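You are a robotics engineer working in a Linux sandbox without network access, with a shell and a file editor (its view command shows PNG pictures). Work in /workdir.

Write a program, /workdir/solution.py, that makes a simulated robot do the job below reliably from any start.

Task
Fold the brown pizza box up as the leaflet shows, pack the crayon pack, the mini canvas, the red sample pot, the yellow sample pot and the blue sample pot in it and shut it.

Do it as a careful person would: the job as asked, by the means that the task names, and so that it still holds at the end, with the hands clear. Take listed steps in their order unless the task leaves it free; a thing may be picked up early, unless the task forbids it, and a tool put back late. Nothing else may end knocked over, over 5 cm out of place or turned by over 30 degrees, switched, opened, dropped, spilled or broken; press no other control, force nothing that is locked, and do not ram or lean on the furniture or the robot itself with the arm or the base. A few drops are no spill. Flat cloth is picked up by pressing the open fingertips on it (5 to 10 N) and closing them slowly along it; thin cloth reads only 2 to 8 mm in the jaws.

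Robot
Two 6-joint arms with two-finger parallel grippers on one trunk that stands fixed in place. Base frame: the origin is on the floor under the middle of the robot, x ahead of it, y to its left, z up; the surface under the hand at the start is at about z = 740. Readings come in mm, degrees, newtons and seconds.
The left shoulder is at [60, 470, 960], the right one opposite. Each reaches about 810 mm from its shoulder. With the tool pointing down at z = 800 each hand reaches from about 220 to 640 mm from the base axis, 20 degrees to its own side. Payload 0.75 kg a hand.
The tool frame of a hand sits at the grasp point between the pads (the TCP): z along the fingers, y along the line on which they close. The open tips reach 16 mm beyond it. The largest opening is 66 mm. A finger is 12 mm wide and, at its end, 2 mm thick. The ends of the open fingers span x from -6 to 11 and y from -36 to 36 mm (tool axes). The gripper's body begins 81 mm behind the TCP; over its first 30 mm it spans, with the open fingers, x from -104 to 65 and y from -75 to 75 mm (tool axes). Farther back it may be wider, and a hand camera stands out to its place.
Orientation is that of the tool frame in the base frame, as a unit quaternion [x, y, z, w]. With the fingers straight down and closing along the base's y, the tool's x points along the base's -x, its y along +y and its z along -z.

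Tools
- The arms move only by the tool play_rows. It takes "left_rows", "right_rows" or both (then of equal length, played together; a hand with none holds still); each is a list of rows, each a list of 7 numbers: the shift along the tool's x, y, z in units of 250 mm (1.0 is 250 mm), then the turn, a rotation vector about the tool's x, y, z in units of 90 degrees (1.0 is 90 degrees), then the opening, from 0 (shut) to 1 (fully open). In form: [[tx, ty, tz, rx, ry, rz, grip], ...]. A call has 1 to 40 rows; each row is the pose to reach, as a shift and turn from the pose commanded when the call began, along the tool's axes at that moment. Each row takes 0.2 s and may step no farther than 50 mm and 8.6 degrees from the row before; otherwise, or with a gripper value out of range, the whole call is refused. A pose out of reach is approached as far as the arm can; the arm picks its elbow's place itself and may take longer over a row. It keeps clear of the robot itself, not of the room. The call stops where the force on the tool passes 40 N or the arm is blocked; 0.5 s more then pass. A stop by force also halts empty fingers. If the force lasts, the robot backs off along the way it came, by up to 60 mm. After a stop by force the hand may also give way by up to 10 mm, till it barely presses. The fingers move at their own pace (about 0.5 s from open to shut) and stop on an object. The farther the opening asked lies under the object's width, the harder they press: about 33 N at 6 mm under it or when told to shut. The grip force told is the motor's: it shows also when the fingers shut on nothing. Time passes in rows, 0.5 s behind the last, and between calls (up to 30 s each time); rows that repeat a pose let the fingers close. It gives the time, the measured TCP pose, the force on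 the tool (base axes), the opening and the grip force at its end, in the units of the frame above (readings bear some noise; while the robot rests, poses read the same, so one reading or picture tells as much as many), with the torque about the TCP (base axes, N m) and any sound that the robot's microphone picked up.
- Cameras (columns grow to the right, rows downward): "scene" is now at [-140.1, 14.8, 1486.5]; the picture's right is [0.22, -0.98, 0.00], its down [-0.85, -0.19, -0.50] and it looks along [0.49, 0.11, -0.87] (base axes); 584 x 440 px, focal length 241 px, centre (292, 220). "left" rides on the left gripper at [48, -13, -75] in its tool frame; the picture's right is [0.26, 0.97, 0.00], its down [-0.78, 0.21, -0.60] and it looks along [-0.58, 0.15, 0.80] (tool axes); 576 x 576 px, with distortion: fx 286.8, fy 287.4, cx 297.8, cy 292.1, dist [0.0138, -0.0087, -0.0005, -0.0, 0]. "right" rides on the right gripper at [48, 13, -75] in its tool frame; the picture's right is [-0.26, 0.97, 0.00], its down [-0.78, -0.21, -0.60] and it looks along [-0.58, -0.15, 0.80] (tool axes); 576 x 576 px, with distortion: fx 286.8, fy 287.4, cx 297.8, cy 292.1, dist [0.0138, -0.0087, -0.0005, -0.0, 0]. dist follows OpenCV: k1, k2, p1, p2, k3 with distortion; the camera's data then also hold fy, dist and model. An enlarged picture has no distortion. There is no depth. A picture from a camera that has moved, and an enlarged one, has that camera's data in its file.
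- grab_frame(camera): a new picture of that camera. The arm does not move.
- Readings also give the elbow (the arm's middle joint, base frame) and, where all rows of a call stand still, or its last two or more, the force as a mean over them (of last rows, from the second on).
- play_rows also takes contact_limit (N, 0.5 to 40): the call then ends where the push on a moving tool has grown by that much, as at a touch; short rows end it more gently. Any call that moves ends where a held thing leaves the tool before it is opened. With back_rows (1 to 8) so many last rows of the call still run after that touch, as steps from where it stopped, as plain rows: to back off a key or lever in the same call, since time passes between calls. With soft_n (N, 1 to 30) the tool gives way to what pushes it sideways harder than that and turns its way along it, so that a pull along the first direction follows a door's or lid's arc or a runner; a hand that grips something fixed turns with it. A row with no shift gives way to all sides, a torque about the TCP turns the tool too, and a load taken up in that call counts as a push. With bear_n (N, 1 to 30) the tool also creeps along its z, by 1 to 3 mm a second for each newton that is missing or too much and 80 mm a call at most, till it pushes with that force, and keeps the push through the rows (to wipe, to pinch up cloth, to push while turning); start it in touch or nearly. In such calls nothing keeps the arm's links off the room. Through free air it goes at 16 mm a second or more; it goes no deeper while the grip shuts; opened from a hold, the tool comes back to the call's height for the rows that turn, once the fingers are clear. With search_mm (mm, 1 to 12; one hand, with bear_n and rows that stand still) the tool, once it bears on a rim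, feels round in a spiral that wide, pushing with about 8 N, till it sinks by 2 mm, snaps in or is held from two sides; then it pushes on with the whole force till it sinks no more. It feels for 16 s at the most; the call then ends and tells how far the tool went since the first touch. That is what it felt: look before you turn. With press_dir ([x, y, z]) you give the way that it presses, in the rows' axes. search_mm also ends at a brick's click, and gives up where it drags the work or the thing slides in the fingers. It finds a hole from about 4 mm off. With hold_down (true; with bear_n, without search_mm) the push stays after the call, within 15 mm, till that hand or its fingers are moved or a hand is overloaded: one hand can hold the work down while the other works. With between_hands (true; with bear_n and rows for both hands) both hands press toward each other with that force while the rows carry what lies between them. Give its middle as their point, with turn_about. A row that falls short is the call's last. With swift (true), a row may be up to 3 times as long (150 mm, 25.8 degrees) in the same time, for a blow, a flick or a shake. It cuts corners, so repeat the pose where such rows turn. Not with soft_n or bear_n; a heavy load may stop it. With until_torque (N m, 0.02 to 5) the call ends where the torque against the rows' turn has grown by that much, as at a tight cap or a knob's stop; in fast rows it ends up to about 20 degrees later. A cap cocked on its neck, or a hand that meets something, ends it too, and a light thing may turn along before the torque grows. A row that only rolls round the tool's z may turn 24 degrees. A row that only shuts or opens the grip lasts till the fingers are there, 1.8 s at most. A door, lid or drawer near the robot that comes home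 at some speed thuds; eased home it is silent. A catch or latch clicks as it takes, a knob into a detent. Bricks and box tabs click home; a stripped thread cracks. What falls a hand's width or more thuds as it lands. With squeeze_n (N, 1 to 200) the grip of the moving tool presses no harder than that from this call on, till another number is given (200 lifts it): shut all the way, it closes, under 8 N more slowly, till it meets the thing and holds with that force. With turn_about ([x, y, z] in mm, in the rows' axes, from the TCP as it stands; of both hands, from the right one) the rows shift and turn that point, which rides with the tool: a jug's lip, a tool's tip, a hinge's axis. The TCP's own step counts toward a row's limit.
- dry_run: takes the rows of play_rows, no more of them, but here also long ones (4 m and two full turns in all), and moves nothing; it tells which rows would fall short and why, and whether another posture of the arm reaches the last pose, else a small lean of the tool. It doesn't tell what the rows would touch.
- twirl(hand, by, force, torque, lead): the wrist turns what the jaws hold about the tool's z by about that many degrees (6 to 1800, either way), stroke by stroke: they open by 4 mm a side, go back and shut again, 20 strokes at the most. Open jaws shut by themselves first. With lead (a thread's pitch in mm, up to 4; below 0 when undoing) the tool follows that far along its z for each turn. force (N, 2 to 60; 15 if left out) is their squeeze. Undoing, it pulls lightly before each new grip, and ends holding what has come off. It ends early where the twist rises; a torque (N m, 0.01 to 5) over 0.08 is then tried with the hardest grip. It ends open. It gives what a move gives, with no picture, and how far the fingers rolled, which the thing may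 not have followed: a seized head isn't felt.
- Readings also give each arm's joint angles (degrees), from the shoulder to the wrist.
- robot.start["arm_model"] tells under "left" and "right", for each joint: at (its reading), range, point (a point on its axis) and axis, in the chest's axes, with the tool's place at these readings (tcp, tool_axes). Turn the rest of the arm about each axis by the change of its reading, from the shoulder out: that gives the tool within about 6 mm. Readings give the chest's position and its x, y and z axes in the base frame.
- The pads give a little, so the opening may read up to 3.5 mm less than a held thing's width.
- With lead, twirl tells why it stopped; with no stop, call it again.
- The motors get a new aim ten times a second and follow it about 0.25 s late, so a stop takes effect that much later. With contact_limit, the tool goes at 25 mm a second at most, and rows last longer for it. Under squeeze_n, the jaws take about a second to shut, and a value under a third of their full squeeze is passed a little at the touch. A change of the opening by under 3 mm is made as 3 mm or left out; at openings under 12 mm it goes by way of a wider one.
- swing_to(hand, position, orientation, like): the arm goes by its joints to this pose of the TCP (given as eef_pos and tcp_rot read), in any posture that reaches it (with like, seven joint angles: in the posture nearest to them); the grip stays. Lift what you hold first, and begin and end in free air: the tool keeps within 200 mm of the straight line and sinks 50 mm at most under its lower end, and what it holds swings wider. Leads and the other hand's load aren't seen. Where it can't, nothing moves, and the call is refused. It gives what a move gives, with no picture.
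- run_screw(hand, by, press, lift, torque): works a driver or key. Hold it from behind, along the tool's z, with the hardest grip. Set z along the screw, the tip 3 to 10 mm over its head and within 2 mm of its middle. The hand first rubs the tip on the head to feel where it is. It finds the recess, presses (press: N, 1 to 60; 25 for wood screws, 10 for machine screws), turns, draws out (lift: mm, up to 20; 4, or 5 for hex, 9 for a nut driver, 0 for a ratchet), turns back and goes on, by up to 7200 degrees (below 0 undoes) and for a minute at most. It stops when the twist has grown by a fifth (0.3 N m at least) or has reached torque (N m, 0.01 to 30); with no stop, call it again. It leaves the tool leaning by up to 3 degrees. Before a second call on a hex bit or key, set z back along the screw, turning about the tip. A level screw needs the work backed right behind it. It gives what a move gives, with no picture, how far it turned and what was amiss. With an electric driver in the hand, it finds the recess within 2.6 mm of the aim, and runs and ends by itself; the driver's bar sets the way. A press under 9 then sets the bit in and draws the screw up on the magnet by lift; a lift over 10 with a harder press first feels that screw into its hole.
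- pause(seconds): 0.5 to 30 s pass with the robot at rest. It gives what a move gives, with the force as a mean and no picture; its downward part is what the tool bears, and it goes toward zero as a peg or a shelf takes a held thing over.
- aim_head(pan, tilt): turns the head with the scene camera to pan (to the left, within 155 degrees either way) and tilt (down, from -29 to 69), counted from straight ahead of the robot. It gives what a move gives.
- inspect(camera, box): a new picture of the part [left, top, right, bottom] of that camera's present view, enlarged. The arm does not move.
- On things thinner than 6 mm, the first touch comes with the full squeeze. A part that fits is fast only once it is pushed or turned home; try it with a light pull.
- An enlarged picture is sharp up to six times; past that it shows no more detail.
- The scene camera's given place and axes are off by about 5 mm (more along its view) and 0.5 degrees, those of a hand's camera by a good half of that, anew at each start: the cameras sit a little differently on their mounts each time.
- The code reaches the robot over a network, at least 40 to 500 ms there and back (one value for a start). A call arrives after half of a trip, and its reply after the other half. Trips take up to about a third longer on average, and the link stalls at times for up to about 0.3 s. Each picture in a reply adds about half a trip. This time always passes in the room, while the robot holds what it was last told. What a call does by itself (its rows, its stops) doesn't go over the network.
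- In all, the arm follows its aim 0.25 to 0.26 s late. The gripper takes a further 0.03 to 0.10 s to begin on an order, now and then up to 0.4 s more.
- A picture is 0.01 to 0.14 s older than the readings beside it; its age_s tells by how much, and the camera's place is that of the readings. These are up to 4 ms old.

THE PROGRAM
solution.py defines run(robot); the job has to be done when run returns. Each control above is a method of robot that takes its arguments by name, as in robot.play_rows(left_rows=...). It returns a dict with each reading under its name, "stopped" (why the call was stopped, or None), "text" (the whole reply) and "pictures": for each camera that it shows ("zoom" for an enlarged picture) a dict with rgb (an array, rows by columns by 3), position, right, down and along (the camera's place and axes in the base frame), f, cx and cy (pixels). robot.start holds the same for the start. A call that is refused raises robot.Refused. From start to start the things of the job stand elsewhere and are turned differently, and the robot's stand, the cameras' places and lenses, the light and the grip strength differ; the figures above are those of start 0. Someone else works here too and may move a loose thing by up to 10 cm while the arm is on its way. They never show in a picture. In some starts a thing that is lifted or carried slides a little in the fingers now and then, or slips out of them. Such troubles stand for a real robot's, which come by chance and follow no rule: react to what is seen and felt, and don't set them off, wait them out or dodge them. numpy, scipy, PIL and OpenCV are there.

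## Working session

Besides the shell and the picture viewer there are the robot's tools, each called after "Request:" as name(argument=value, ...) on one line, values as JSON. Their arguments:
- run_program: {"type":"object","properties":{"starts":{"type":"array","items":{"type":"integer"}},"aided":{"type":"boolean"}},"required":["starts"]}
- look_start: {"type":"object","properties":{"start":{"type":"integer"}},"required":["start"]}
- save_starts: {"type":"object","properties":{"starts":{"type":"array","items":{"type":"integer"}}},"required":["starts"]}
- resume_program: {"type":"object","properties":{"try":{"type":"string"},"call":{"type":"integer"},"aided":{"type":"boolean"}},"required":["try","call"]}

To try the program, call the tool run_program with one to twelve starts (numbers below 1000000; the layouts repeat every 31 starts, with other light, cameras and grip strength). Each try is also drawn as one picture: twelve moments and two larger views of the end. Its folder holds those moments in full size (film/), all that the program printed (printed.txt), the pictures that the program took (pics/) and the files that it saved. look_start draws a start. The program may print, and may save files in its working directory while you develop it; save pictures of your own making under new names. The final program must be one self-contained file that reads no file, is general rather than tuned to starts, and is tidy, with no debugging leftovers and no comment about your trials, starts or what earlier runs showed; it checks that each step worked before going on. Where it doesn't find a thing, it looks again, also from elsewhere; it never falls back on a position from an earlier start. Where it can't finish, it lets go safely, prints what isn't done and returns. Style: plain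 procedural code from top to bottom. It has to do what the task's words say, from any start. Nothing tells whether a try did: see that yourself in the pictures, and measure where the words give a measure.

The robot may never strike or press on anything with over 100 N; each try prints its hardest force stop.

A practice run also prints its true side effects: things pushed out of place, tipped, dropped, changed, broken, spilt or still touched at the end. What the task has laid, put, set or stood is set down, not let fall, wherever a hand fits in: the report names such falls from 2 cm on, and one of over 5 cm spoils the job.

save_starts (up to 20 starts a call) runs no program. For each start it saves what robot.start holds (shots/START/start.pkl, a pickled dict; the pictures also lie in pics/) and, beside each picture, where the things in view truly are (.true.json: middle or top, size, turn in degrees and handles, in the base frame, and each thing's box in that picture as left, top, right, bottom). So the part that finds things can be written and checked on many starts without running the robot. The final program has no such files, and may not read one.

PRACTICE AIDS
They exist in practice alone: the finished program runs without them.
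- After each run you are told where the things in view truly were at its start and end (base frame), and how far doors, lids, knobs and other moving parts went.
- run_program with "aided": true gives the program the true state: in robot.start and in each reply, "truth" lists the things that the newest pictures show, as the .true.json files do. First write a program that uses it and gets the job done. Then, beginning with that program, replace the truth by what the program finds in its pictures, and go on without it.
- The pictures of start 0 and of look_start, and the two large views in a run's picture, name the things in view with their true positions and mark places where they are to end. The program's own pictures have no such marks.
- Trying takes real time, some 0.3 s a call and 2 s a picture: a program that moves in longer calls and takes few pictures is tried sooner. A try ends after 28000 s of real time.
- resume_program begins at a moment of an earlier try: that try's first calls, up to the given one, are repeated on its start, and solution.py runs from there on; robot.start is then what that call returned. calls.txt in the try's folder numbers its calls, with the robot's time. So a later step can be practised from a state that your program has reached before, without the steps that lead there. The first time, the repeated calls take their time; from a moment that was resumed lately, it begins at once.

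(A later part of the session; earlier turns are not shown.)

Request:
run_program(starts=[202,217,219,200,201,130,134,105,127,135,142,118], aided=true)

```text
start 202: the program ran to its end; ended at 1314 s after 587 calls; force stops 0; side effects: none; picture: runs/121_start202/film.png
truly, at the start (base frame, mm): brown pizza box middle [284.0, 23.0, 741.0], turned -3.0 degrees; crayon pack middle [385.0, -260.0, 748.0], turned 129.0 degrees; brown pizza box inside top [284.0, 24.0, 742.0], turned -3.0 degrees; mini canvas middle [271.0, -312.0, 748.0], turned 114.0 degrees; red sample pot middle [657.0, -239.0, 749.0], turned 88.0 degrees; yellow sample pot middle [476.0, -219.0, 749.0], turned -150.0 degrees; blue sample pot middle [556.0, -282.0, 749.0], turned 95.0 degrees; brown pizza box front wall middle [278.0, -98.0, 741.0], turned to -0.0 degrees (shut 90.0, open 0.0); brown pizza box wall top middle [277.0, -126.0, 741.0], turned to -0.0 degrees (shut 90.0, open 0.0); brown pizza box right side middle [401.0, 17.0, 741.0], turned to 0.0 degrees (shut 90.0, open 0.0); brown pizza box left side middle [167.0, 28.0, 741.0], turned to 0.0 degrees (shut 90.0, open 0.0); brown pizza box right front ear middle [395.0, -104.0, 741.0], turned to -0.0 degrees (shut 90.0, open 0.0); brown pizza box inner wall middle [275.0, -154.0, 741.0], turned to -0.0 degrees (shut 90.0, open 0.0); brown pizza box back wall middle [290.0, 143.0, 741.0], turned to -0.0 degrees (shut 90.0, open 0.0); brown pizza box right back ear middle [406.0, 137.0, 741.0], turned to 0.0 degrees (shut 90.0, open 0.0); brown pizza box left back ear middle [173.0, 148.0, 741.0], turned to 0.0 degrees (shut 90.0, open 0.0)
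truly, at the end (base frame, mm): brown pizza box wall top middle [362.0, -151.0, 793.0], turned to 90.7 degrees (shut 90.0, open 0.0); brown pizza box front wall middle [362.0, -154.0, 767.0], turned to 89.5 degrees (shut 90.0, open 0.0); brown pizza box inner wall middle [362.0, -148.0, 767.0], turned to 88.5 degrees (shut 90.0, open 0.0); brown pizza box lid flap middle [362.0, -145.0, 765.0], turned to 85.8 degrees (shut 90.0, open 0.0)
truly, parts that move: brown pizza box front wall turns from 90 (shut) to 0 (open) degrees: -0 at the start, -0 to 90.6 on the way, 89.5 at the end; brown pizza box wall top turns from 90 (shut) to 0 (open) degrees: -0 at the start, -0 to 102.3 on the way, 90.7 at the end; brown pizza box right side turns from 90 (shut) to 0 (open) degrees: 0 at the start, 0 to 150.3 on the way, 89.5 at the end; brown pizza box left side turns from 90 (shut) to 0 (open) degrees: 0 at the start, 0 to 151.1 on the way, 89.6 at the end; brown pizza box right front ear turns from 90 (shut) to 0 (open) degrees: -0 at the start, -27.7 to 154.4 on the way, 89.6 at the end; brown pizza box inner wall turns from 90 (shut) to 0 (open) degrees: -0 at the start, -0 to 105.7 on the way, 88.5 at the end; brown pizza box back wall turns from 90 (shut) to 0 (open) degrees: -0 at the start, -0.3 to 90.5 on the way, 87.8 at the end; brown pizza box right back ear turns from 90 (shut) to 0 (open) degrees: 0 at the start, -27.7 to 156 on the way, 89.5 at the end
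The box is folded, packed and shut.

start 217: the program ran to its end; ended at 1445 s after 580 calls; force stops 0; side effects: none; picture: runs/121_start217/film.png
truly, at the start (base frame, mm): brown pizza box middle [403.0, 205.0, 741.0], turned -4.0 degrees; crayon pack middle [420.0, -183.0, 748.0], turned -54.0 degrees; brown pizza box inside top [403.0, 206.0, 742.0], turned -4.0 degrees; mini canvas middle [263.0, -33.0, 748.0], turned -91.0 degrees; red sample pot middle [569.0, -54.0, 749.0], turned 1.0 degrees; yellow sample pot middle [350.0, -59.0, 749.0], turned -64.0 degrees; blue sample pot middle [321.0, -125.0, 749.0], turned -11.0 degrees; brown pizza box left front ear middle [278.0, 92.0, 741.0], turned to -0.0 degrees (shut 90.0, open 0.0); brown pizza box front wall middle [395.0, 85.0, 741.0], turned to -0.0 degrees (shut 90.0, open 0.0); brown pizza box wall top middle [393.0, 56.0, 741.0], turned to -0.0 degrees (shut 90.0, open 0.0); brown pizza box inner wall middle [391.0, 28.0, 741.0], turned to -0.0 degrees (shut 90.0, open 0.0); brown pizza box left side middle [286.0, 213.0, 741.0], turned to 0.0 degrees (shut 90.0, open 0.0); brown pizza box right front ear middle [511.0, 76.0, 741.0], turned to -0.0 degrees (shut 90.0, open 0.0); brown pizza box right side middle [520.0, 197.0, 741.0], turned to 0.0 degrees (shut 90.0, open 0.0); brown pizza box left back ear middle [295.0, 333.0, 741.0], turned to 0.0 degrees (shut 90.0, open 0.0); brown pizza box back wall middle [411.0, 325.0, 741.0], turned to -0.0 degrees (shut 90.0, open 0.0)
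truly, at the end (base frame, mm): brown pizza box wall top middle [381.0, -144.0, 793.0], turned to 90.0 degrees (shut 90.0, open 0.0); brown pizza box front wall middle [380.0, -147.0, 767.0], turned to 89.5 degrees (shut 90.0, open 0.0); brown pizza box inner wall middle [381.0, -142.0, 767.0], turned to 89.3 degrees (shut 90.0, open 0.0); brown pizza box lid flap middle [381.0, -139.0, 765.0], turned to 87.9 degrees (shut 90.0, open 0.0)
truly, parts that move: brown pizza box left front ear turns from 90 (shut) to 0 (open) degrees: -0 at the start, -43.4 to 155.2 on the way, 89.6 at the end; brown pizza box front wall turns from 90 (shut) to 0 (open) degrees: -0 at the start, -0 to 90.6 on the way, 89.5 at the end; brown pizza box wall top turns from 90 (shut) to 0 (open) degrees: -0 at the start, -0.1 to 102.3 on the way, 90 at the end; brown pizza box inner wall turns from 90 (shut) to 0 (open) degrees: -0 at the start, -0 to 106 on the way, 89.3 at the end; brown pizza box left side turns from 90 (shut) to 0 (open) degrees: 0 at the start, 0 to 153.7 on the way, 89.8 at the end; brown pizza box right front ear turns from 90 (shut) to 0 (open) degrees: -0 at the start, -30.8 to 156.4 on the way, 89.6 at the end; brown pizza box right side turns from 90 (shut) to 0 (open) degrees: 0 at the start, 0 to 151 on the way, 89.2 at the end; brown pizza box left back ear turns from 90 (shut) to 0 (open) degrees: 0 at the start, -43.4 to 155.7 on the way, 89.6 at the end
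The box is folded, packed and shut.

start 219: the program ran to its end; ended at 1339 s after 591 calls; force stops 0; side effects: none; picture: runs/121_start219/film.png
truly, at the start (base frame, mm): brown pizza box middle [379.0, 77.0, 741.0], turned -13.0 degrees; crayon pack middle [407.0, -164.0, 750.0], turned -117.0 degrees; brown pizza box inside top [379.0, 79.0, 742.0], turned -13.0 degrees; mini canvas middle [263.0, -169.0, 748.0], turned 108.0 degrees; red sample pot middle [589.0, -59.0, 749.0], turned 80.0 degrees; yellow sample pot middle [535.0, -143.0, 749.0], turned 5.0 degrees; blue sample pot middle [664.0, -118.0, 749.0], turned 99.0 degrees; brown pizza box left side middle [264.0, 103.0, 741.0], turned to -0.0 degrees (shut 90.0, open 0.0); brown pizza box back wall middle [405.0, 195.0, 741.0], turned to -0.0 degrees (shut 90.0, open 0.0); brown pizza box left back ear middle [291.0, 220.0, 741.0], turned to 0.0 degrees (shut 90.0, open 0.0); brown pizza box front wall middle [352.0, -40.0, 741.0], turned to -0.0 degrees (shut 90.0, open 0.0); brown pizza box right side middle [493.0, 52.0, 741.0], turned to 0.0 degrees (shut 90.0, open 0.0); brown pizza box left front ear middle [238.0, -16.0, 741.0], turned to -0.0 degrees (shut 90.0, open 0.0); brown pizza box wall top middle [346.0, -68.0, 741.0], turned to -0.0 degrees (shut 90.0, open 0.0); brown pizza box inner wall middle [340.0, -95.0, 741.0], turned to -0.0 degrees (shut 90.0, open 0.0); brown pizza box right back ear middle [519.0, 169.0, 741.0], turned to 0.0 degrees (shut 90.0, open 0.0)
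truly, at the end (base frame, mm): brown pizza box middle [379.0, -57.0, 741.0], turned -6.0 degrees; crayon pack middle [346.0, -89.0, 750.0], turned -96.0 degrees; brown pizza box inside top [379.0, -56.0, 742.0], turned -6.0 degrees; mini canvas middle [347.0, -15.0, 750.0], turned 83.0 degrees; red sample pot middle [427.0, -106.0, 751.0], turned 5.0 degrees; yellow sample pot middle [436.0, -55.0, 751.0], turned -25.0 degrees; blue sample pot middle [418.0, -13.0, 751.0], turned 69.0 degrees; brown pizza box wall top middle [369.0, -149.0, 793.0], turned to 90.1 degrees (shut 90.0, open 0.0); brown pizza box left front ear middle [307.0, -142.0, 767.0], turned to 89.6 degrees (shut 90.0, open 0.0); brown pizza box front wall middle [368.0, -151.0, 767.0], turned to 89.5 degrees (shut 90.0, open 0.0); brown pizza box inner wall middle [369.0, -146.0, 767.0], turned to 89.1 degrees (shut 90.0, open 0.0); brown pizza box lid flap middle [369.0, -143.0, 765.0], turned to 86.7 degrees (shut 90.0, open 0.0)
truly, parts that move: brown pizza box left side turns from 90 (shut) to 0 (open) degrees: -0 at the start, -0 to 153.6 on the way, 89.3 at the end; brown pizza box back wall turns from 90 (shut) to 0 (open) degrees: -0 at the start, -0.2 to 90.5 on the way, 88.6 at the end; brown pizza box left back ear turns from 90 (shut) to 0 (open) degrees: 0 at the start, -43.1 to 155.2 on the way, 89.5 at the end; brown pizza box front wall turns from 90 (shut) to 0 (open) degrees: -0 at the start, -0 to 91 on the way, 89.5 at the end; brown pizza box right side turns from 90 (shut) to 0 (open) degrees: 0 at the start, 0 to 151.1 on the way, 89.3 at the end; brown pizza box left front ear turns from 90 (shut) to 0 (open) degrees: -0 at the start, -43.2 to 154.3 on the way, 89.6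 at the end; brown pizza box wall top turns from 90 (shut) to 0 (open) degrees: -0 at the start, -0 to 102.2 on the way, 90.1 at the end; brown pizza box inner wall turns from 90 (shut) to 0 (open) degrees: -0 at the start, -0 to 106.6 on the way, 89.1 at the end
The box is folded, packed and shut.

start 200: the program ran to its end; ended at 1561 s after 631 calls; force stops 1, the hardest at 40 N; side effects: none; picture: runs/121_start200/film.png
truly, at the start (base frame, mm): brown pizza box middle [400.0, 37.0, 741.0], turned 28.0 degrees; crayon pack middle [456.0, -271.0, 748.0], turned -80.0 degrees; brown pizza box inside top [400.0, 39.0, 742.0], turned 28.0 degrees; mini canvas middle [311.0, -304.0, 748.0], turned -123.0 degrees; red sample pot middle [675.0, -299.0, 749.0], turned -125.0 degrees; yellow sample pot middle [592.0, -170.0, 749.0], turned 163.0 degrees; blue sample pot middle [393.0, -346.0, 749.0], turned 19.0 degrees; brown pizza box left side middle [296.0, -17.0, 741.0], turned to 0.0 degrees (shut 90.0, open 0.0); brown pizza box left back ear middle [241.0, 89.0, 741.0], turned to 0.0 degrees (shut 90.0, open 0.0); brown pizza box left front ear middle [353.0, -124.0, 741.0], turned to -0.0 degrees (shut 90.0, open 0.0); brown pizza box back wall middle [344.0, 144.0, 741.0], turned to -0.0 degrees (shut 90.0, open 0.0); brown pizza box front wall middle [456.0, -69.0, 741.0], turned to -0.0 degrees (shut 90.0, open 0.0); brown pizza box wall top middle [469.0, -95.0, 741.0], turned to -0.0 degrees (shut 90.0, open 0.0); brown pizza box left lid wing middle [192.0, 201.0, 741.0], turned to 0.0 degrees (shut 90.0, open 0.0); brown pizza box inner wall middle [482.0, -119.0, 741.0], turned to -0.0 degrees (shut 90.0, open 0.0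); brown pizza box right side middle [504.0, 92.0, 741.0], turned to 0.0 degrees (shut 90.0, open 0.0)
truly, at the end (base frame, mm): brown pizza box middle [364.0, -48.0, 741.0], turned -2.0 degrees; brown pizza box wall top middle [361.0, -141.0, 793.0], turned to 89.5 degrees (shut 90.0, open 0.0); brown pizza box front wall middle [361.0, -143.0, 767.0], turned to 89.5 degrees (shut 90.0, open 0.0); brown pizza box inner wall middle [361.0, -138.0, 767.0], turned to 89.8 degrees (shut 90.0, open 0.0); brown pizza box lid flap middle [362.0, -135.0, 765.0], turned to 87.2 degrees (shut 90.0, open 0.0)
truly, parts that move: brown pizza box left side turns from 90 (shut) to 0 (open) degrees: 0 at the start, 0 to 150.6 on the way, 89.6 at the end; brown pizza box left back ear turns from 90 (shut) to 0 (open) degrees: 0 at the start, -29.3 to 153.8 on the way, 89.6 at the end; brown pizza box left front ear turns from 90 (shut) to 0 (open) degrees: -0 at the start, -29.3 to 154.2 on the way, 89.6 at the end; brown pizza box back wall turns from 90 (shut) to 0 (open) degrees: -0 at the start, -0.2 to 90.5 on the way, 88.9 at the end; brown pizza box front wall turns from 90 (shut) to 0 (open) degrees: -0 at the start, -0 to 90.5 on the way, 89.5 at the end; brown pizza box wall top turns from 90 (shut) to 0 (open) degrees: -0 at the start, -0 to 102.2 on the way, 89.5 at the end; brown pizza box left lid wing turns from 90 (shut) to 0 (open) degrees: 0 at the start, 0 to 163.5 on the way, 90 at the end; brown pizza box inner wall turns from 90 (shut) to 0 (open) degrees: -0 at the start, -0 to 106.5 on the way, 89.8 at the end
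The box is folded, packed and shut.

start 201: the program ran to its end; ended at 1437 s after 628 calls; force stops 0; side effects: none; picture: runs/121_start201/film.png
truly, at the start (base frame, mm): brown pizza box middle [365.0, 156.0, 741.0], turned 22.0 degrees; crayon pack middle [576.0, -143.0, 748.0], turned 129.0 degrees; brown pizza box inside top [364.0, 157.0, 742.0], turned 22.0 degrees; mini canvas middle [443.0, -193.0, 748.0], turned 126.0 degrees; red sample pot middle [389.0, -282.0, 749.0], turned -45.0 degrees; yellow sample pot middle [623.0, -242.0, 749.0], turned 155.0 degrees; blue sample pot middle [326.0, -141.0, 749.0], turned -154.0 degrees; brown pizza box front wall middle [410.0, 44.0, 741.0], turned to -0.0 degrees (shut 90.0, open 0.0); brown pizza box left front ear middle [302.0, -1.0, 741.0], turned to -0.0 degrees (shut 90.0, open 0.0); brown pizza box wall top middle [421.0, 17.0, 741.0], turned to -0.0 degrees (shut 90.0, open 0.0); brown pizza box inner wall middle [432.0, -8.0, 741.0], turned to -0.0 degrees (shut 90.0, open 0.0); brown pizza box left side middle [256.0, 111.0, 741.0], turned to 0.0 degrees (shut 90.0, open 0.0); brown pizza box right front ear middle [519.0, 87.0, 741.0], turned to -0.0 degrees (shut 90.0, open 0.0); brown pizza box right side middle [473.0, 200.0, 741.0], turned to -0.0 degrees (shut 90.0, open 0.0); brown pizza box back wall middle [319.0, 267.0, 741.0], turned to -0.0 degrees (shut 90.0, open 0.0); brown pizza box left back ear middle [211.0, 223.0, 741.0], turned to 0.0 degrees (shut 90.0, open 0.0)
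truly, at the end (base frame, mm): brown pizza box middle [379.0, -54.0, 741.0], turned -2.0 degrees; brown pizza box wall top middle [376.0, -147.0, 793.0], turned to 89.7 degrees (shut 90.0, open 0.0); brown pizza box front wall middle [376.0, -149.0, 767.0], turned to 89.5 degrees (shut 90.0, open 0.0); brown pizza box inner wall middle [376.0, -144.0, 767.0], turned to 89.5 degrees (shut 90.0, open 0.0); brown pizza box lid flap middle [376.0, -141.0, 765.0], turned to 86.7 degrees (shut 90.0, open 0.0)
truly, parts that move: brown pizza box front wall turns from 90 (shut) to 0 (open) degrees: -0 at the start, -0 to 91.1 on the way, 89.5 at the end; brown pizza box left front ear turns from 90 (shut) to 0 (open) degrees: -0 at the start, -27.8 to 156 on the way, 89.6 at the end; brown pizza box wall top turns from 90 (shut) to 0 (open) degrees: -0 at the start, -0 to 102.5 on the way, 89.7 at the end; brown pizza box inner wall turns from 90 (shut) to 0 (open) degrees: -0 at the start, -0 to 105.9 on the way, 89.5 at the end; brown pizza box left side turns from 90 (shut) to 0 (open) degrees: 0 at the start, 0 to 150.3 on the way, 89.4 at the end; brown pizza box right front ear turns from 90 (shut) to 0 (open) degrees: -0 at the start, -28.3 to 156.3 on the way, 89.6 at the end; brown pizza box right side turns from 90 (shut) to 0 (open) degrees: -0 at the start, -0 to 150.6 on the way, 89.4 at the end; brown pizza box back wall turns from 90 (shut) to 0 (open) degrees: -0 at the start, -0.2 to 90.5 on the way, 88.6 at the end
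The box is folded, packed and shut.

start 130: the program ran to its end; ended at 1581 s after 648 calls; force stops 1, the hardest at 40 N; side effects: none; picture: runs/121_start130/film.png
truly, at the start (base frame, mm): brown pizza box middle [326.0, 185.0, 741.0], turned 16.0 degrees; crayon pack middle [372.0, -111.0, 748.0], turned -163.0 degrees; brown pizza box inside top [326.0, 186.0, 742.0], turned 16.0 degrees; mini canvas middle [264.0, -134.0, 748.0], turned -96.0 degrees; red sample pot middle [470.0, -132.0, 749.0], turned 112.0 degrees; yellow sample pot middle [479.0, -55.0, 749.0], turned 118.0 degrees; blue sample pot middle [604.0, -63.0, 749.0], turned 13.0 degrees; brown pizza box front wall middle [361.0, 69.0, 741.0], turned to -0.0 degrees (shut 90.0, open 0.0); brown pizza box left side middle [214.0, 152.0, 741.0], turned to 0.0 degrees (shut 90.0, open 0.0); brown pizza box wall top middle [369.0, 42.0, 741.0], turned to -0.0 degrees (shut 90.0, open 0.0); brown pizza box left front ear middle [249.0, 35.0, 741.0], turned to -0.0 degrees (shut 90.0, open 0.0); brown pizza box right side middle [439.0, 218.0, 741.0], turned to 0.0 degrees (shut 90.0, open 0.0); brown pizza box inner wall middle [376.0, 15.0, 741.0], turned to -0.0 degrees (shut 90.0, open 0.0); brown pizza box back wall middle [292.0, 301.0, 741.0], turned to -0.0 degrees (shut 90.0, open 0.0); brown pizza box right front ear middle [473.0, 102.0, 741.0], turned to -0.0 degrees (shut 90.0, open 0.0); brown pizza box left back ear middle [180.0, 267.0, 741.0], turned to 0.0 degrees (shut 90.0, open 0.0)
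truly, at the end (base frame, mm): brown pizza box middle [370.0, -38.0, 741.0], turned -2.0 degrees; brown pizza box wall top middle [366.0, -131.0, 793.0], turned to 89.8 degrees (shut 90.0, open 0.0); brown pizza box left front ear middle [304.0, -128.0, 767.0], turned to 89.6 degrees (shut 90.0, open 0.0); brown pizza box front wall middle [366.0, -133.0, 767.0], turned to 89.5 degrees (shut 90.0, open 0.0); brown pizza box inner wall middle [366.0, -128.0, 767.0], turned to 89.4 degrees (shut 90.0, open 0.0); brown pizza box lid flap middle [366.0, -125.0, 765.0], turned to 86.3 degrees (shut 90.0, open 0.0)
truly, parts that move: brown pizza box front wall turns from 90 (shut) to 0 (open) degrees: -0 at the start, -0 to 90.6 on the way, 89.5 at the end; brown pizza box left side turns from 90 (shut) to 0 (open) degrees: 0 at the start, 0 to 149.5 on the way, 89.2 at the end; brown pizza box wall top turns from 90 (shut) to 0 (open) degrees: -0 at the start, -0 to 102.2 on the way, 89.8 at the end; brown pizza box left front ear turns from 90 (shut) to 0 (open) degrees: -0 at the start, -27.7 to 156.2 on the way, 89.6 at the end; brown pizza box right side turns from 90 (shut) to 0 (open) degrees: 0 at the start, 0 to 151 on the way, 89.2 at the end; brown pizza box inner wall turns from 90 (shut) to 0 (open) degrees: -0 at the start, -0 to 105.4 on the way, 89.4 at the end; brown pizza box back wall turns from 90 (shut) to 0 (open) degrees: -0 at the start, -0.2 to 90.5 on the way, 88.2 at the end; brown pizza box right front ear turns from 90 (shut) to 0 (open) degrees: -0 at the start, -31 to 154.2 on the way, 89.6 at the end
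The box is folded, packed and shut.

start 134: the program ran to its end; ended at 1430 s after 574 calls; force stops 0; side effects: none; picture: runs/121_start134/film.png
truly, at the start (base frame, mm): brown pizza box middle [375.0, 28.0, 741.0], turned 10.0 degrees; crayon pack middle [380.0, -281.0, 748.0], turned 127.0 degrees; brown pizza box inside top [375.0, 30.0, 742.0], turned 10.0 degrees; mini canvas middle [257.0, -254.0, 748.0], turned 27.0 degrees; red sample pot middle [595.0, -252.0, 749.0], turned 168.0 degrees; yellow sample pot middle [503.0, -207.0, 749.0], turned 92.0 degrees; blue sample pot middle [487.0, -301.0, 749.0], turned -124.0 degrees; brown pizza box left side middle [260.0, 8.0, 741.0], turned to 0.0 degrees (shut 90.0, open 0.0); brown pizza box left front ear middle [281.0, -111.0, 741.0], turned to -0.0 degrees (shut 90.0, open 0.0); brown pizza box left back ear middle [240.0, 127.0, 741.0], turned to 0.0 degrees (shut 90.0, open 0.0); brown pizza box front wall middle [396.0, -91.0, 741.0], turned to -0.0 degrees (shut 90.0, open 0.0); brown pizza box back wall middle [355.0, 147.0, 741.0], turned to -0.0 degrees (shut 90.0, open 0.0); brown pizza box wall top middle [401.0, -118.0, 741.0], turned to -0.0 degrees (shut 90.0, open 0.0); brown pizza box inner wall middle [405.0, -146.0, 741.0], turned to -0.0 degrees (shut 90.0, open 0.0); brown pizza box right side middle [491.0, 48.0, 741.0], turned to 0.0 degrees (shut 90.0, open 0.0); brown pizza box right front ear middle [511.0, -71.0, 741.0], turned to -0.0 degrees (shut 90.0, open 0.0)
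truly, at the end (base frame, mm): brown pizza box wall top middle [359.0, -138.0, 793.0], turned to 89.7 degrees (shut 90.0, open 0.0); brown pizza box left front ear middle [297.0, -135.0, 767.0], turned to 89.6 degrees (shut 90.0, open 0.0); brown pizza box front wall middle [359.0, -141.0, 767.0], turned to 89.5 degrees (shut 90.0, open 0.0); brown pizza box inner wall middle [359.0, -136.0, 767.0], turned to 89.5 degrees (shut 90.0, open 0.0); brown pizza box lid flap middle [360.0, -133.0, 765.0], turned to 88.0 degrees (shut 90.0, open 0.0)
truly, parts that move: brown pizza box left side turns from 90 (shut) to 0 (open) degrees: 0 at the start, 0 to 151 on the way, 89.2 at the end; brown pizza box left front ear turns from 90 (shut) to 0 (open) degrees: -0 at the start, -30.9 to 156.3 on the way, 89.6 at the end; brown pizza box left back ear turns from 90 (shut) to 0 (open) degrees: 0 at the start, -30.8 to 154.2 on the way, 89.6 at the end; brown pizza box front wall turns from 90 (shut) to 0 (open) degrees: -0 at the start, -0 to 90.5 on the way, 89.5 at the end; brown pizza box back wall turns from 90 (shut) to 0 (open) degrees: -0 at the start, -0.2 to 90.5 on the way, 89.7 at the end; brown pizza box wall top turns from 90 (shut) to 0 (open) degrees: -0 at the start, -0 to 102.3 on the way, 89.7 at the end; brown pizza box inner wall turns from 90 (shut) to 0 (open) degrees: -0 at the start, -0 to 107.4 on the way, 89.5 at the end; brown pizza box right side turns from 90 (shut) to 0 (open) degrees: 0 at the start, 0 to 150.4 on the way, 89.2 at the end
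The box is folded, packed and shut.

start 105: the program ran to its end; ended at 1291 s after 582 calls; force stops 0; side effects: none; picture: runs/121_start105/film.png
truly, at the start (base frame, mm): brown pizza box middle [358.0, 145.0, 741.0], turned -6.0 degrees; crayon pack middle [374.0, -122.0, 748.0], turned -33.0 degrees; brown pizza box inside top [358.0, 146.0, 742.0], turned -6.0 degrees; mini canvas middle [273.0, -142.0, 748.0], turned -172.0 degrees; red sample pot middle [516.0, -117.0, 749.0], turned -3.0 degrees; yellow sample pot middle [545.0, -58.0, 749.0], turned 169.0 degrees; blue sample pot middle [635.0, -87.0, 749.0], turned 155.0 degrees; brown pizza box front wall middle [346.0, 25.0, 741.0], turned to -0.0 degrees (shut 90.0, open 0.0); brown pizza box left side middle [242.0, 157.0, 741.0], turned to 0.0 degrees (shut 90.0, open 0.0); brown pizza box wall top middle [343.0, -4.0, 741.0], turned to -0.0 degrees (shut 90.0, open 0.0); brown pizza box left front ear middle [229.0, 36.0, 741.0], turned to -0.0 degrees (shut 90.0, open 0.0); brown pizza box inner wall middle [340.0, -31.0, 741.0], turned to -0.0 degrees (shut 90.0, open 0.0); brown pizza box right side middle [475.0, 132.0, 741.0], turned to 0.0 degrees (shut 90.0, open 0.0); brown pizza box right front ear middle [462.0, 12.0, 741.0], turned to -0.0 degrees (shut 90.0, open 0.0); brown pizza box back wall middle [371.0, 265.0, 741.0], turned to -0.0 degrees (shut 90.0, open 0.0); brown pizza box left back ear middle [255.0, 276.0, 741.0], turned to 0.0 degrees (shut 90.0, open 0.0)
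truly, at the end (base frame, mm): brown pizza box middle [391.0, -49.0, 741.0], turned -3.0 degrees; brown pizza box wall top middle [386.0, -141.0, 793.0], turned to 90.4 degrees (shut 90.0, open 0.0); brown pizza box left front ear middle [324.0, -138.0, 767.0], turned to 89.6 degrees (shut 90.0, open 0.0); brown pizza box front wall middle [386.0, -143.0, 767.0], turned to 89.5 degrees (shut 90.0, open 0.0); brown pizza box inner wall middle [386.0, -138.0, 767.0], turned to 88.8 degrees (shut 90.0, open 0.0); brown pizza box lid flap middle [386.0, -136.0, 765.0], turned to 87.9 degrees (shut 90.0, open 0.0)
truly, parts that move: brown pizza box front wall turns from 90 (shut) to 0 (open) degrees: -0 at the start, -0 to 90.8 on the way, 89.5 at the end; brown pizza box left side turns from 90 (shut) to 0 (open) degrees: 0 at the start, 0 to 150.8 on the way, 89.6 at the end; brown pizza box wall top turns from 90 (shut) to 0 (open) degrees: -0 at the start, -0 to 102 on the way, 90.4 at the end; brown pizza box left front ear turns from 90 (shut) to 0 (open) degrees: -0 at the start, -30.5 to 154.1 on the way, 89.6 at the end; brown pizza box inner wall turns from 90 (shut) to 0 (open) degrees: -0 at the start, -0.1 to 107.5 on the way, 88.8 at the end; brown pizza box right side turns from 90 (shut) to 0 (open) degrees: 0 at the start, 0 to 150.3 on the way, 89.3 at the end; brown pizza box right front ear turns from 90 (shut) to 0 (open) degrees: -0 at the start, -27.7 to 153.9 on the way, 89.6 at the end; brown pizza box back wall turns from 90 (shut) to 0 (open) degrees: -0 at the start, -0.2 to 90.5 on the way, 89.6 at the end
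The box is folded, packed and shut.

start 127: the program ran to its end; ended at 1234 s after 558 calls; force stops 0; side effects: none; picture: runs/121_start127/film.png
truly, at the start (base frame, mm): brown pizza box middle [381.0, 171.0, 741.0], turned 9.0 degrees; crayon pack middle [404.0, -132.0, 748.0], turned -93.0 degrees; brown pizza box inside top [381.0, 172.0, 742.0], turned 9.0 degrees; mini canvas middle [262.0, -110.0, 748.0], turned 91.0 degrees; red sample pot middle [404.0, -192.0, 749.0], turned -1.0 degrees; yellow sample pot middle [517.0, -152.0, 749.0], turned -113.0 degrees; blue sample pot middle [529.0, -8.0, 749.0], turned -5.0 degrees; brown pizza box front wall middle [401.0, 52.0, 741.0], turned to -0.0 degrees (shut 90.0, open 0.0); brown pizza box wall top middle [405.0, 24.0, 741.0], turned to -0.0 degrees (shut 90.0, open 0.0); brown pizza box left front ear middle [286.0, 32.0, 741.0], turned to -0.0 degrees (shut 90.0, open 0.0); brown pizza box inner wall middle [410.0, -4.0, 741.0], turned to -0.0 degrees (shut 90.0, open 0.0); brown pizza box left side middle [266.0, 152.0, 741.0], turned to 0.0 degrees (shut 90.0, open 0.0); brown pizza box right front ear middle [516.0, 70.0, 741.0], turned to -0.0 degrees (shut 90.0, open 0.0); brown pizza box right side middle [497.0, 190.0, 741.0], turned to 0.0 degrees (shut 90.0, open 0.0); brown pizza box back wall middle [361.0, 290.0, 741.0], turned to -0.0 degrees (shut 90.0, open 0.0); brown pizza box left back ear middle [246.0, 270.0, 741.0], turned to 0.0 degrees (shut 90.0, open 0.0)
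truly, at the end (base frame, mm): brown pizza box wall top middle [357.0, -143.0, 793.0], turned to 90.1 degrees (shut 90.0, open 0.0); brown pizza box left front ear middle [296.0, -138.0, 767.0], turned to 89.6 degrees (shut 90.0, open 0.0); brown pizza box front wall middle [357.0, -145.0, 767.0], turned to 89.5 degrees (shut 90.0, open 0.0); brown pizza box inner wall middle [358.0, -140.0, 767.0], turned to 89.1 degrees (shut 90.0, open 0.0); brown pizza box lid flap middle [358.0, -137.0, 765.0], turned to 86.9 degrees (shut 90.0, open 0.0)
truly, parts that move: brown pizza box front wall turns from 90 (shut) to 0 (open) degrees: -0 at the start, -0 to 90.9 on the way, 89.5 at the end; brown pizza box wall top turns from 90 (shut) to 0 (open) degrees: -0 at the start, -0 to 102.5 on the way, 90.1 at the end; brown pizza box left front ear turns from 90 (shut) to 0 (open) degrees: -0 at the start, -26.3 to 155.3 on the way, 89.6 at the end; brown pizza box inner wall turns from 90 (shut) to 0 (open) degrees: -0 at the start, -0 to 104.8 on the way, 89.1 at the end; brown pizza box left side turns from 90 (shut) to 0 (open) degrees: 0 at the start, 0 to 148.5 on the way, 89.3 at the end; brown pizza box right front ear turns from 90 (shut) to 0 (open) degrees: -0 at the start, -28.7 to 155.3 on the way, 89.6 at the end; brown pizza box right side turns from 90 (shut) to 0 (open) degrees: 0 at the start, 0 to 150.7 on the way, 89.3 at the end; brown pizza box back wall turns from 90 (shut) to 0 (open) degrees: -0 at the start, -0.2 to 90.5 on the way, 88.8 at the end
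The box is folded, packed and shut.

start 135: the program ran to its end; ended at 1436 s after 602 calls; force stops 0; side effects: none; picture: runs/121_start135/film.png
truly, at the start (base frame, mm): brown pizza box middle [300.0, 1.0, 741.0], turned -10.0 degrees; crayon pack middle [667.0, -168.0, 748.0], turned 68.0 degrees; brown pizza box inside top [300.0, 2.0, 742.0], turned -10.0 degrees; mini canvas middle [333.0, -280.0, 748.0], turned -79.0 degrees; red sample pot middle [315.0, -168.0, 751.0], turned 174.0 degrees; yellow sample pot middle [517.0, -102.0, 749.0], turned 90.0 degrees; blue sample pot middle [465.0, -207.0, 749.0], turned -10.0 degrees; brown pizza box back wall middle [322.0, 119.0, 741.0], turned to -0.0 degrees (shut 90.0, open 0.0); brown pizza box left side middle [185.0, 21.0, 741.0], turned to -0.0 degrees (shut 90.0, open 0.0); brown pizza box left back ear middle [207.0, 139.0, 741.0], turned to 0.0 degrees (shut 90.0, open 0.0); brown pizza box right side middle [415.0, -20.0, 741.0], turned to 0.0 degrees (shut 90.0, open 0.0); brown pizza box right front ear middle [393.0, -140.0, 741.0], turned to 0.0 degrees (shut 90.0, open 0.0); brown pizza box front wall middle [279.0, -118.0, 741.0], turned to -0.0 degrees (shut 90.0, open 0.0); brown pizza box right back ear middle [436.0, 98.0, 741.0], turned to 0.0 degrees (shut 90.0, open 0.0); brown pizza box wall top middle [274.0, -146.0, 741.0], turned to 0.0 degrees (shut 90.0, open 0.0); brown pizza box left front ear middle [164.0, -98.0, 741.0], turned to -0.0 degrees (shut 90.0, open 0.0)
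truly, at the end (base frame, mm): brown pizza box middle [376.0, -51.0, 741.0], turned -1.0 degrees; brown pizza box wall top middle [375.0, -143.0, 793.0], turned to 90.6 degrees (shut 90.0, open 0.0); brown pizza box left front ear middle [314.0, -142.0, 767.0], turned to 89.6 degrees (shut 90.0, open 0.0); brown pizza box front wall middle [375.0, -145.0, 767.0], turned to 89.5 degrees (shut 90.0, open 0.0); brown pizza box inner wall middle [375.0, -140.0, 767.0], turned to 88.6 degrees (shut 90.0, open 0.0); brown pizza box lid flap middle [375.0, -137.0, 765.0], turned to 85.8 degrees (shut 90.0, open 0.0)
truly, parts that move: brown pizza box back wall turns from 90 (shut) to 0 (open) degrees: -0 at the start, -0.2 to 90.5 on the way, 87.8 at the end; brown pizza box left side turns from 90 (shut) to 0 (open) degrees: -0 at the start, -0 to 150.5 on the way, 89.6 at the end; brown pizza box left back ear turns from 90 (shut) to 0 (open) degrees: 0 at the start, -28.3 to 155.5 on the way, 89.5 at the end; brown pizza box right side turns from 90 (shut) to 0 (open) degrees: 0 at the start, 0 to 150.9 on the way, 89.5 at the end; brown pizza box right front ear turns from 90 (shut) to 0 (open) degrees: 0 at the start, -30.2 to 155.5 on the way, 89.6 at the end; brown pizza box front wall turns from 90 (shut) to 0 (open) degrees: -0 at the start, -0 to 90.5 on the way, 89.5 at the end; brown pizza box right back ear turns from 90 (shut) to 0 (open) degrees: 0 at the start, -30.1 to 154.4 on the way, 89.5 at the end; brown pizza box wall top turns from 90 (shut) to 0 (open) degrees: 0 at the start, 0 to 102.2 on the way, 90.6 at the end
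The box is folded, packed and shut.

start 142: the program ran to its end; ended at 1434 s after 549 calls; force stops 0; side effects: none; picture: runs/121_start142/film.png
truly, at the start (base frame, mm): brown pizza box middle [380.0, 133.0, 741.0], turned 14.0 degrees; crayon pack middle [483.0, -195.0, 748.0], turned 176.0 degrees; brown pizza box inside top [379.0, 134.0, 742.0], turned 14.0 degrees; mini canvas middle [302.0, -130.0, 748.0], turned -23.0 degrees; red sample pot middle [480.0, -105.0, 749.0], turned -128.0 degrees; yellow sample pot middle [666.0, -214.0, 749.0], turned 153.0 degrees; blue sample pot middle [578.0, -216.0, 749.0], turned 159.0 degrees; brown pizza box left side middle [266.0, 105.0, 741.0], turned to 0.0 degrees (shut 90.0, open 0.0); brown pizza box front wall middle [408.0, 16.0, 741.0], turned to -0.0 degrees (shut 90.0, open 0.0); brown pizza box left front ear middle [295.0, -13.0, 741.0], turned to -0.0 degrees (shut 90.0, open 0.0); brown pizza box back wall middle [351.0, 250.0, 741.0], turned to -0.0 degrees (shut 90.0, open 0.0); brown pizza box left back ear middle [238.0, 222.0, 741.0], turned to 0.0 degrees (shut 90.0, open 0.0); brown pizza box wall top middle [415.0, -12.0, 741.0], turned to -0.0 degrees (shut 90.0, open 0.0); brown pizza box right side middle [493.0, 161.0, 741.0], turned to 0.0 degrees (shut 90.0, open 0.0); brown pizza box inner wall middle [422.0, -39.0, 741.0], turned to -0.0 degrees (shut 90.0, open 0.0); brown pizza box right front ear middle [522.0, 43.0, 741.0], turned to -0.0 degrees (shut 90.0, open 0.0)
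truly, at the end (base frame, mm): brown pizza box middle [367.0, -41.0, 741.0], turned -5.0 degrees; brown pizza box wall top middle [359.0, -133.0, 793.0], turned to 90.4 degrees (shut 90.0, open 0.0); brown pizza box front wall middle [359.0, -136.0, 767.0], turned to 89.5 degrees (shut 90.0, open 0.0); brown pizza box inner wall middle [359.0, -130.0, 767.0], turned to 88.8 degrees (shut 90.0, open 0.0); brown pizza box lid flap middle [360.0, -128.0, 765.0], turned to 87.1 degrees (shut 90.0, open 0.0)
truly, parts that move: brown pizza box left side turns from 90 (shut) to 0 (open) degrees: 0 at the start, 0 to 150.8 on the way, 89.5 at the end; brown pizza box front wall turns from 90 (shut) to 0 (open) degrees: -0 at the start, -0 to 91 on the way, 89.5 at the end; brown pizza box left front ear turns from 90 (shut) to 0 (open) degrees: -0 at the start, -30.5 to 154.5 on the way, 89.6 at the end; brown pizza box back wall turns from 90 (shut) to 0 (open) degrees: -0 at the start, -0.2 to 90.5 on the way, 89 at the end; brown pizza box left back ear turns from 90 (shut) to 0 (open) degrees: 0 at the start, -30.4 to 155.3 on the way, 90 at the end; brown pizza box wall top turns from 90 (shut) to 0 (open) degrees: -0 at the start, -0 to 102.3 on the way, 90.4 at the end; brown pizza box right side turns from 90 (shut) to 0 (open) degrees: 0 at the start, 0 to 149 on the way, 89.2 at the end; brown pizza box inner wall turns from 90 (shut) to 0 (open) degrees: -0 at the start, -0 to 97.1 on the way, 88.8 at the end
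The box is folded, packed and shut.

start 118: the program ran to its end; ended at 1602 s after 623 calls; force stops 0; side effects: none; picture: runs/121_start118/film.png
truly, at the start (base frame, mm): brown pizza box middle [461.0, 178.0, 741.0], turned -11.0 degrees; crayon pack middle [504.0, -158.0, 748.0], turned 171.0 degrees; brown pizza box inside top [461.0, 179.0, 742.0], turned -11.0 degrees; mini canvas middle [364.0, -174.0, 748.0], turned -1.0 degrees; red sample pot middle [661.0, -232.0, 749.0], turned 152.0 degrees; yellow sample pot middle [567.0, -44.0, 749.0], turned 163.0 degrees; blue sample pot middle [629.0, -145.0, 749.0], turned 60.0 degrees; brown pizza box left front ear middle [323.0, 81.0, 741.0], turned to -0.0 degrees (shut 90.0, open 0.0); brown pizza box left side middle [346.0, 200.0, 741.0], turned to 0.0 degrees (shut 90.0, open 0.0); brown pizza box wall top middle [432.0, 31.0, 741.0], turned to -0.0 degrees (shut 90.0, open 0.0); brown pizza box front wall middle [438.0, 59.0, 741.0], turned to -0.0 degrees (shut 90.0, open 0.0); brown pizza box inner wall middle [427.0, 4.0, 741.0], turned to -0.0 degrees (shut 90.0, open 0.0); brown pizza box left back ear middle [369.0, 318.0, 741.0], turned to 0.0 degrees (shut 90.0, open 0.0); brown pizza box right front ear middle [552.0, 36.0, 741.0], turned to -0.0 degrees (shut 90.0, open 0.0); brown pizza box right side middle [575.0, 156.0, 741.0], turned to 0.0 degrees (shut 90.0, open 0.0); brown pizza box back wall middle [483.0, 296.0, 741.0], turned to -0.0 degrees (shut 90.0, open 0.0)
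truly, at the end (base frame, mm): brown pizza box wall top middle [382.0, -158.0, 793.0], turned to 89.8 degrees (shut 90.0, open 0.0); brown pizza box front wall middle [382.0, -160.0, 767.0], turned to 89.5 degrees (shut 90.0, open 0.0); brown pizza box left front ear middle [321.0, -146.0, 767.0], turned to 89.6 degrees (shut 90.0, open 0.0); brown pizza box inner wall middle [383.0, -155.0, 767.0], turned to 89.4 degrees (shut 90.0, open 0.0); brown pizza box lid flap middle [383.0, -152.0, 765.0], turned to 85.8 degrees (shut 90.0, open 0.0)
truly, parts that move: brown pizza box left front ear turns from 90 (shut) to 0 (open) degrees: -0 at the start, -27.7 to 155.8 on the way, 89.6 at the end; brown pizza box left side turns from 90 (shut) to 0 (open) degrees: 0 at the start, 0 to 150 on the way, 89.6 at the end; brown pizza box wall top turns from 90 (shut) to 0 (open) degrees: -0 at the start, -0.1 to 102 on the way, 89.8 at the end; brown pizza box front wall turns from 90 (shut) to 0 (open) degrees: -0 at the start, -0 to 90.7 on the way, 89.5 at the end; brown pizza box inner wall turns from 90 (shut) to 0 (open) degrees: -0 at the start, -0 to 106.8 on the way, 89.4 at the end; brown pizza box left back ear turns from 90 (shut) to 0 (open) degrees: 0 at the start, -27.7 to 156.7 on the way, 89.6 at the end; brown pizza box right front ear turns from 90 (shut) to 0 (open) degrees: -0 at the start, -34.3 to 154.9 on the way, 89.6 at the end; brown pizza box right side turns from 90 (shut) to 0 (open) degrees: 0 at the start, 0 to 151.8 on the way, 89.7 at the end
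The box is folded, packed and shut.
```

```bash
cd /workdir && python3 sum.py 121 | cut -c1-260; echo; python3 sum.py 099 | cut -c1-260; grep -h -B0 "STOP" runs/121_*/log.txt | grep -v "held thing" | cut -c1-140; for s in 200 130; do grep -E "STEP|STOP|HITCH" runs/121_start$s/log.txt | grep -B1 -A1 "force" | cut -c1-140; done
```

```text
105 ['1291s', 'DONE'] lid 95.0/92.3 takes 9 drags 3 {'front': 2, 'pack': 6}
     odd {'right lid wing': 94.8}
     #326 STOP stopped in row 3 (right hand): the held thing left the tool; the commanded pose is now the meas
118 ['1601s', 'DONE'] lid 96.9/94.1 takes 8 drags 4 {'front': 3, 'near wing': 2, 'pack': 6}
     odd {'right lid wing': 96.8}
     #347 STOP stopped in row 3 (right hand): the held thing left the tool; the commanded pose is now the meas
     #350 STOP stopped in row 3 (right hand): the held thing left the tool; the commanded pose is now the meas
     #371 stray
127 ['1234s', 'DONE'] lid 95.5/93.2 takes 8 drags 2 {'pack': 6}
     odd {'right lid wing': 95.1}
     #303 STOP stopped in row 3 (right hand): the held thing left the tool; the commanded pose is now the meas
     #306 STOP stopped in row 3 (right hand): the held thing left the tool; the commanded pose is now the meas
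130 ['1580s', 'DONE'] lid 93.9/93.7 takes 11 drags 2 {'front': 2, 'far wing': 2, 'pack': 6}
     #363 STOP stopped in row 3 (right hand): the held thing left the tool; the commanded pose is now the meas
     #366 STOP stopped in row 3 (right hand): the held thing left the tool; the commanded pose is now the meas
     #387 STOP stopped in row 4 (left hand): the force on the tool passed its limit at 40 N (the readings are 
     #389 HITCH far wing stopped in row 4 (left hand): the force on the tool passed its limit at 40 N (the rea
134 ['1430s', 'DONE'] lid 94.3/92.2 takes 8 drags 2 {'near wing': 2, 'pack': 6}
     odd {'right lid wing': 99.4}
     #323 STOP stopped in row 3 (right hand): the held thing left the tool; the commanded pose is now the meas
     #326 STOP stopped in row 3 (right hand): the held thing left the tool; the commanded pose is now the meas
135 ['1435s', 'DONE'] lid 96.0/94.1 takes 9 drags 3 {'far side': 2, 'pack': 7}
     odd {'right lid wing': 97.1}
142 ['1433s', 'DONE'] lid 95.2/92.9 takes 7 drags 2 {'pack': 6}
     odd {'right lid wing': 100.0}
     #295 STOP stopped in row 3 (right hand): the held thing left the tool; the commanded pose is now the meas
     #298 STOP stopped in row 3 (right hand): the held thing left the tool; the commanded pose is now the meas
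200 ['1560s', 'DONE'] lid 94.6/92.8 takes 7 drags 5 {'near side': 3, 'front': 2, 'pack': 6}
     #179 STOP stopped in row 17 (right hand): the force on the tool passed its limit at 40 N (the readings ar
     #396 STOP stopped in row 3 (right hand): the held thing left the tool; the commanded pose is now the meas
     #399 STOP stopped in row 3 (right hand): the held thing left the tool; the commanded pose is now the meas
201 ['1436s', 'DONE'] lid 95.1/93.3 takes 8 drags 4 {'near side': 2, 'near wing': 3, 'pack': 6}
     odd {'right lid wing': 96.5}
     #337 STOP stopped in row 1 (right hand): the held thing left the tool; the commanded pose is now the meas
202 ['1314s', 'DONE'] lid 91.4/94.1 takes 7 drags 4 {'pack': 6}
     odd {'right lid wing': 94.9}
217 ['1444s', 'DONE'] lid 91.0/92.3 takes 9 drags 3 {'pack': 6}
     odd {'right lid wing': 96.7}
219 ['1339s', 'DONE'] lid 95.6/93.3 takes 9 drags 2 {'pack': 8}
     odd {'right lid wing': 98.5}
     #300 STOP stopped in row 3 (right hand): the held thing left the tool; the commanded pose is now the meas
far side 12.0: 16 16 16 28 17 16 16 17 27 16 16 15; far wing 11.5: 26 13 15 0 26 27 32 28 27 26 33 32; flap 11.5: 31 34 30 28 27 28 27 28 27 27 28 30; front 11.0: 0 0 16 1 16 6 16 4 7 16 12 9; front 13.0: 14 1 13 20; front 15.0: 15; near side 12.5: 26 25 21 26

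105 ['1309s', 'DONE'] lid 92.3/93.9 takes 8 drags 3 {'front': 2, 'near wing': 3, 'pack': 6}
     odd {'right lid wing': 95.6}
     #299 STOP stopped in row 3 (right hand): the held thing left the tool; the commanded pose is now the meas
118 ['1567s', 'DONE'] lid 97.1/94.0 takes 8 drags 5 {'near wing': 2, 'pack': 6}
     odd {'right lid wing': 96.7}
     #321 STOP stopped in row 3 (right hand): the held thing left the tool; the commanded pose is now the meas
     #324 STOP stopped in row 2 (right hand): the held thing left the tool; the commanded pose is now the meas
     #346 stray
     #357 stray
125 ['1172s', 'DONE'] lid 94.6/92.2 takes 5 drags 1 {'front': 2, 'near wing': 2, 'pack': 6}
     odd {'right lid wing': 98.4}
     #248 STOP stopped in row 3 (right hand): the held thing left the tool; the commanded pose is now the meas
126 ['1408s', 'DONE'] lid 91.5/92.7 takes 8 drags 2 {'pack': 7}
     odd {'right lid wing': 95.6}
127 ['1220s', 'DONE'] lid 93.0/93.9 takes 8 drags 2 {'pack': 6}
     odd {'right lid wing': 95.4}
     #293 STOP stopped in row 2 (right hand): the held thing left the tool; the commanded pose is now the meas
     #304 STOP stopped in row 3 (right hand): the held thing left the tool; the commanded pose is now the meas
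     #308 STOP stopped in row 1 (right hand): the held thing left the tool; the commanded pose is now the meas
129 ['1405s', 'DONE'] lid 94.7/94.1 takes 6 drags 4 {'near side': 2, 'pack': 7}
     odd {'right lid wing': 95.9}
     #113 >> left hand out of reach, approached as far as the arm can: row 8 (row 8: the arm would meet the ro
     #115 HITCH near side out of reach
130 ['1510s', 'DONE'] lid 94.8/93.0 takes 9 drags 2 {'near side': 2, 'front': 2, 'far wing': 2, 'pack': 6}
     odd {'right lid wing': 95.6}
     #150 STOP stopped in row 17 (right hand): the force on the tool passed its limit at 47 N (the readings ar
     #152 HITCH near side stopped in row 17 (right hand): the force on the tool passed its limit at 47 N (the 
     #336 STOP stopped in row 3 (right hand): the held thing left the tool; the commanded pose is now the meas
     #339 STOP stopped in row 3 (right hand): the held thing left the tool; the commanded pose is now the meas
134 ['1434s', 'DONE'] lid 94.5/92.4 takes 8 drags 2 {'far back ear': 2, 'near wing': 2, 'pack': 6}
     odd {'right lid wing': 97.7}
     #149 STOP stopped in row 17 (right hand): the force on the tool passed its limit at 42 N (the readings ar
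     #151 HITCH far back ear stopped in row 17 (right hand): the force on the tool passed its limit at 42 N (t
     #328 STOP stopped in row 3 (right hand): the held thing left the tool; the commanded pose is now the meas
135 ['1463s', 'DONE'] lid 95.2/93.0 takes 9 drags 4 {'pack': 7}
     odd {'right lid wing': 97.0}
     #336 STOP stopped in row 3 (right hand): the held thing left the tool; the commanded pose is now the meas
     #347 STOP stopped in row 3 (right hand): the held thing left the tool; the commanded pose is now the meas
136 ['1240s', 'DONE'] lid 93.1/93.5 takes 8 drags 3 {'pack': 6}
     odd {'right lid wing': 96.1}
     #302 STOP stopped in row 3 (right hand): the held thing left the tool; the commanded pose is now the meas
141 ['1195s', 'DONE'] lid 95.7/94.1 takes 7 drags 2 {'pack': 7}
     odd {'right lid wing': 95.4}
     #265 STOP stopped in row 3 (right hand): the held thing left the tool; the commanded pose is now the meas
     #409 STOP stopped in row 5 (right hand): the held thing left the tool; the commanded pose is now the meas
     #411 HITCH pack stopped in row 5 (right hand): the held thing left the tool; the commanded pose is now th
142 ['1428s', 'DONE'] lid 95.3/93.6 takes 7 drags 2 {'pack': 6}
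     odd {'right lid wing': 97.7}
     #285 STOP stopped in row 3 (right hand): the held thing left the tool; the commanded pose is now the meas
     #295 STOP stopped in row 3 (right hand): the held thing left the tool; the commanded pose is now the meas
     #298 STOP stopped in row 3 (right hand): the held thing left the tool; the commanded pose is now the meas
far side 12.0: 17 17 16 15 16 16 17 16 16 16 15 16; far wing 11.5: 27 1 26 32 25 26 0 26 27 28 33 33; far wing 13.5: 26; flap 11.5: 31 27 31 30 29 30 31 30 27 30 30 30; front 11.0: 6 10 7 15 15 15 2 18 17 14 16 17; front 13.0: 19 17 14; near side 12.5: 8 12 12
--
--
--
--
#387 945s   STOP stopped in row 4 (left hand): the force on the tool passed its limit at 40 N (the readings are from after the 
--
--
--
#179 459s   STOP stopped in row 17 (right hand): the force on the tool passed its limit at 40 N (the readings are from after th
--
--
--
#170 436s STEP near side
#179 459s   STOP stopped in row 17 (right hand): the force on the tool passed its limit at 40 N (the readings are from after th
#186 465s STEP near side
#366 890s   STOP stopped in row 3 (right hand): the held thing left the tool; the commanded pose is now the measured one
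#387 945s   STOP stopped in row 4 (left hand): the force on the tool passed its limit at 40 N (the readings are from after the 
#389 947s HITCH far wing stopped in row 4 (left hand): the force on the tool passed its limit at 40 N (the readings are from after the stop)
#410 998s STEP far wing
```

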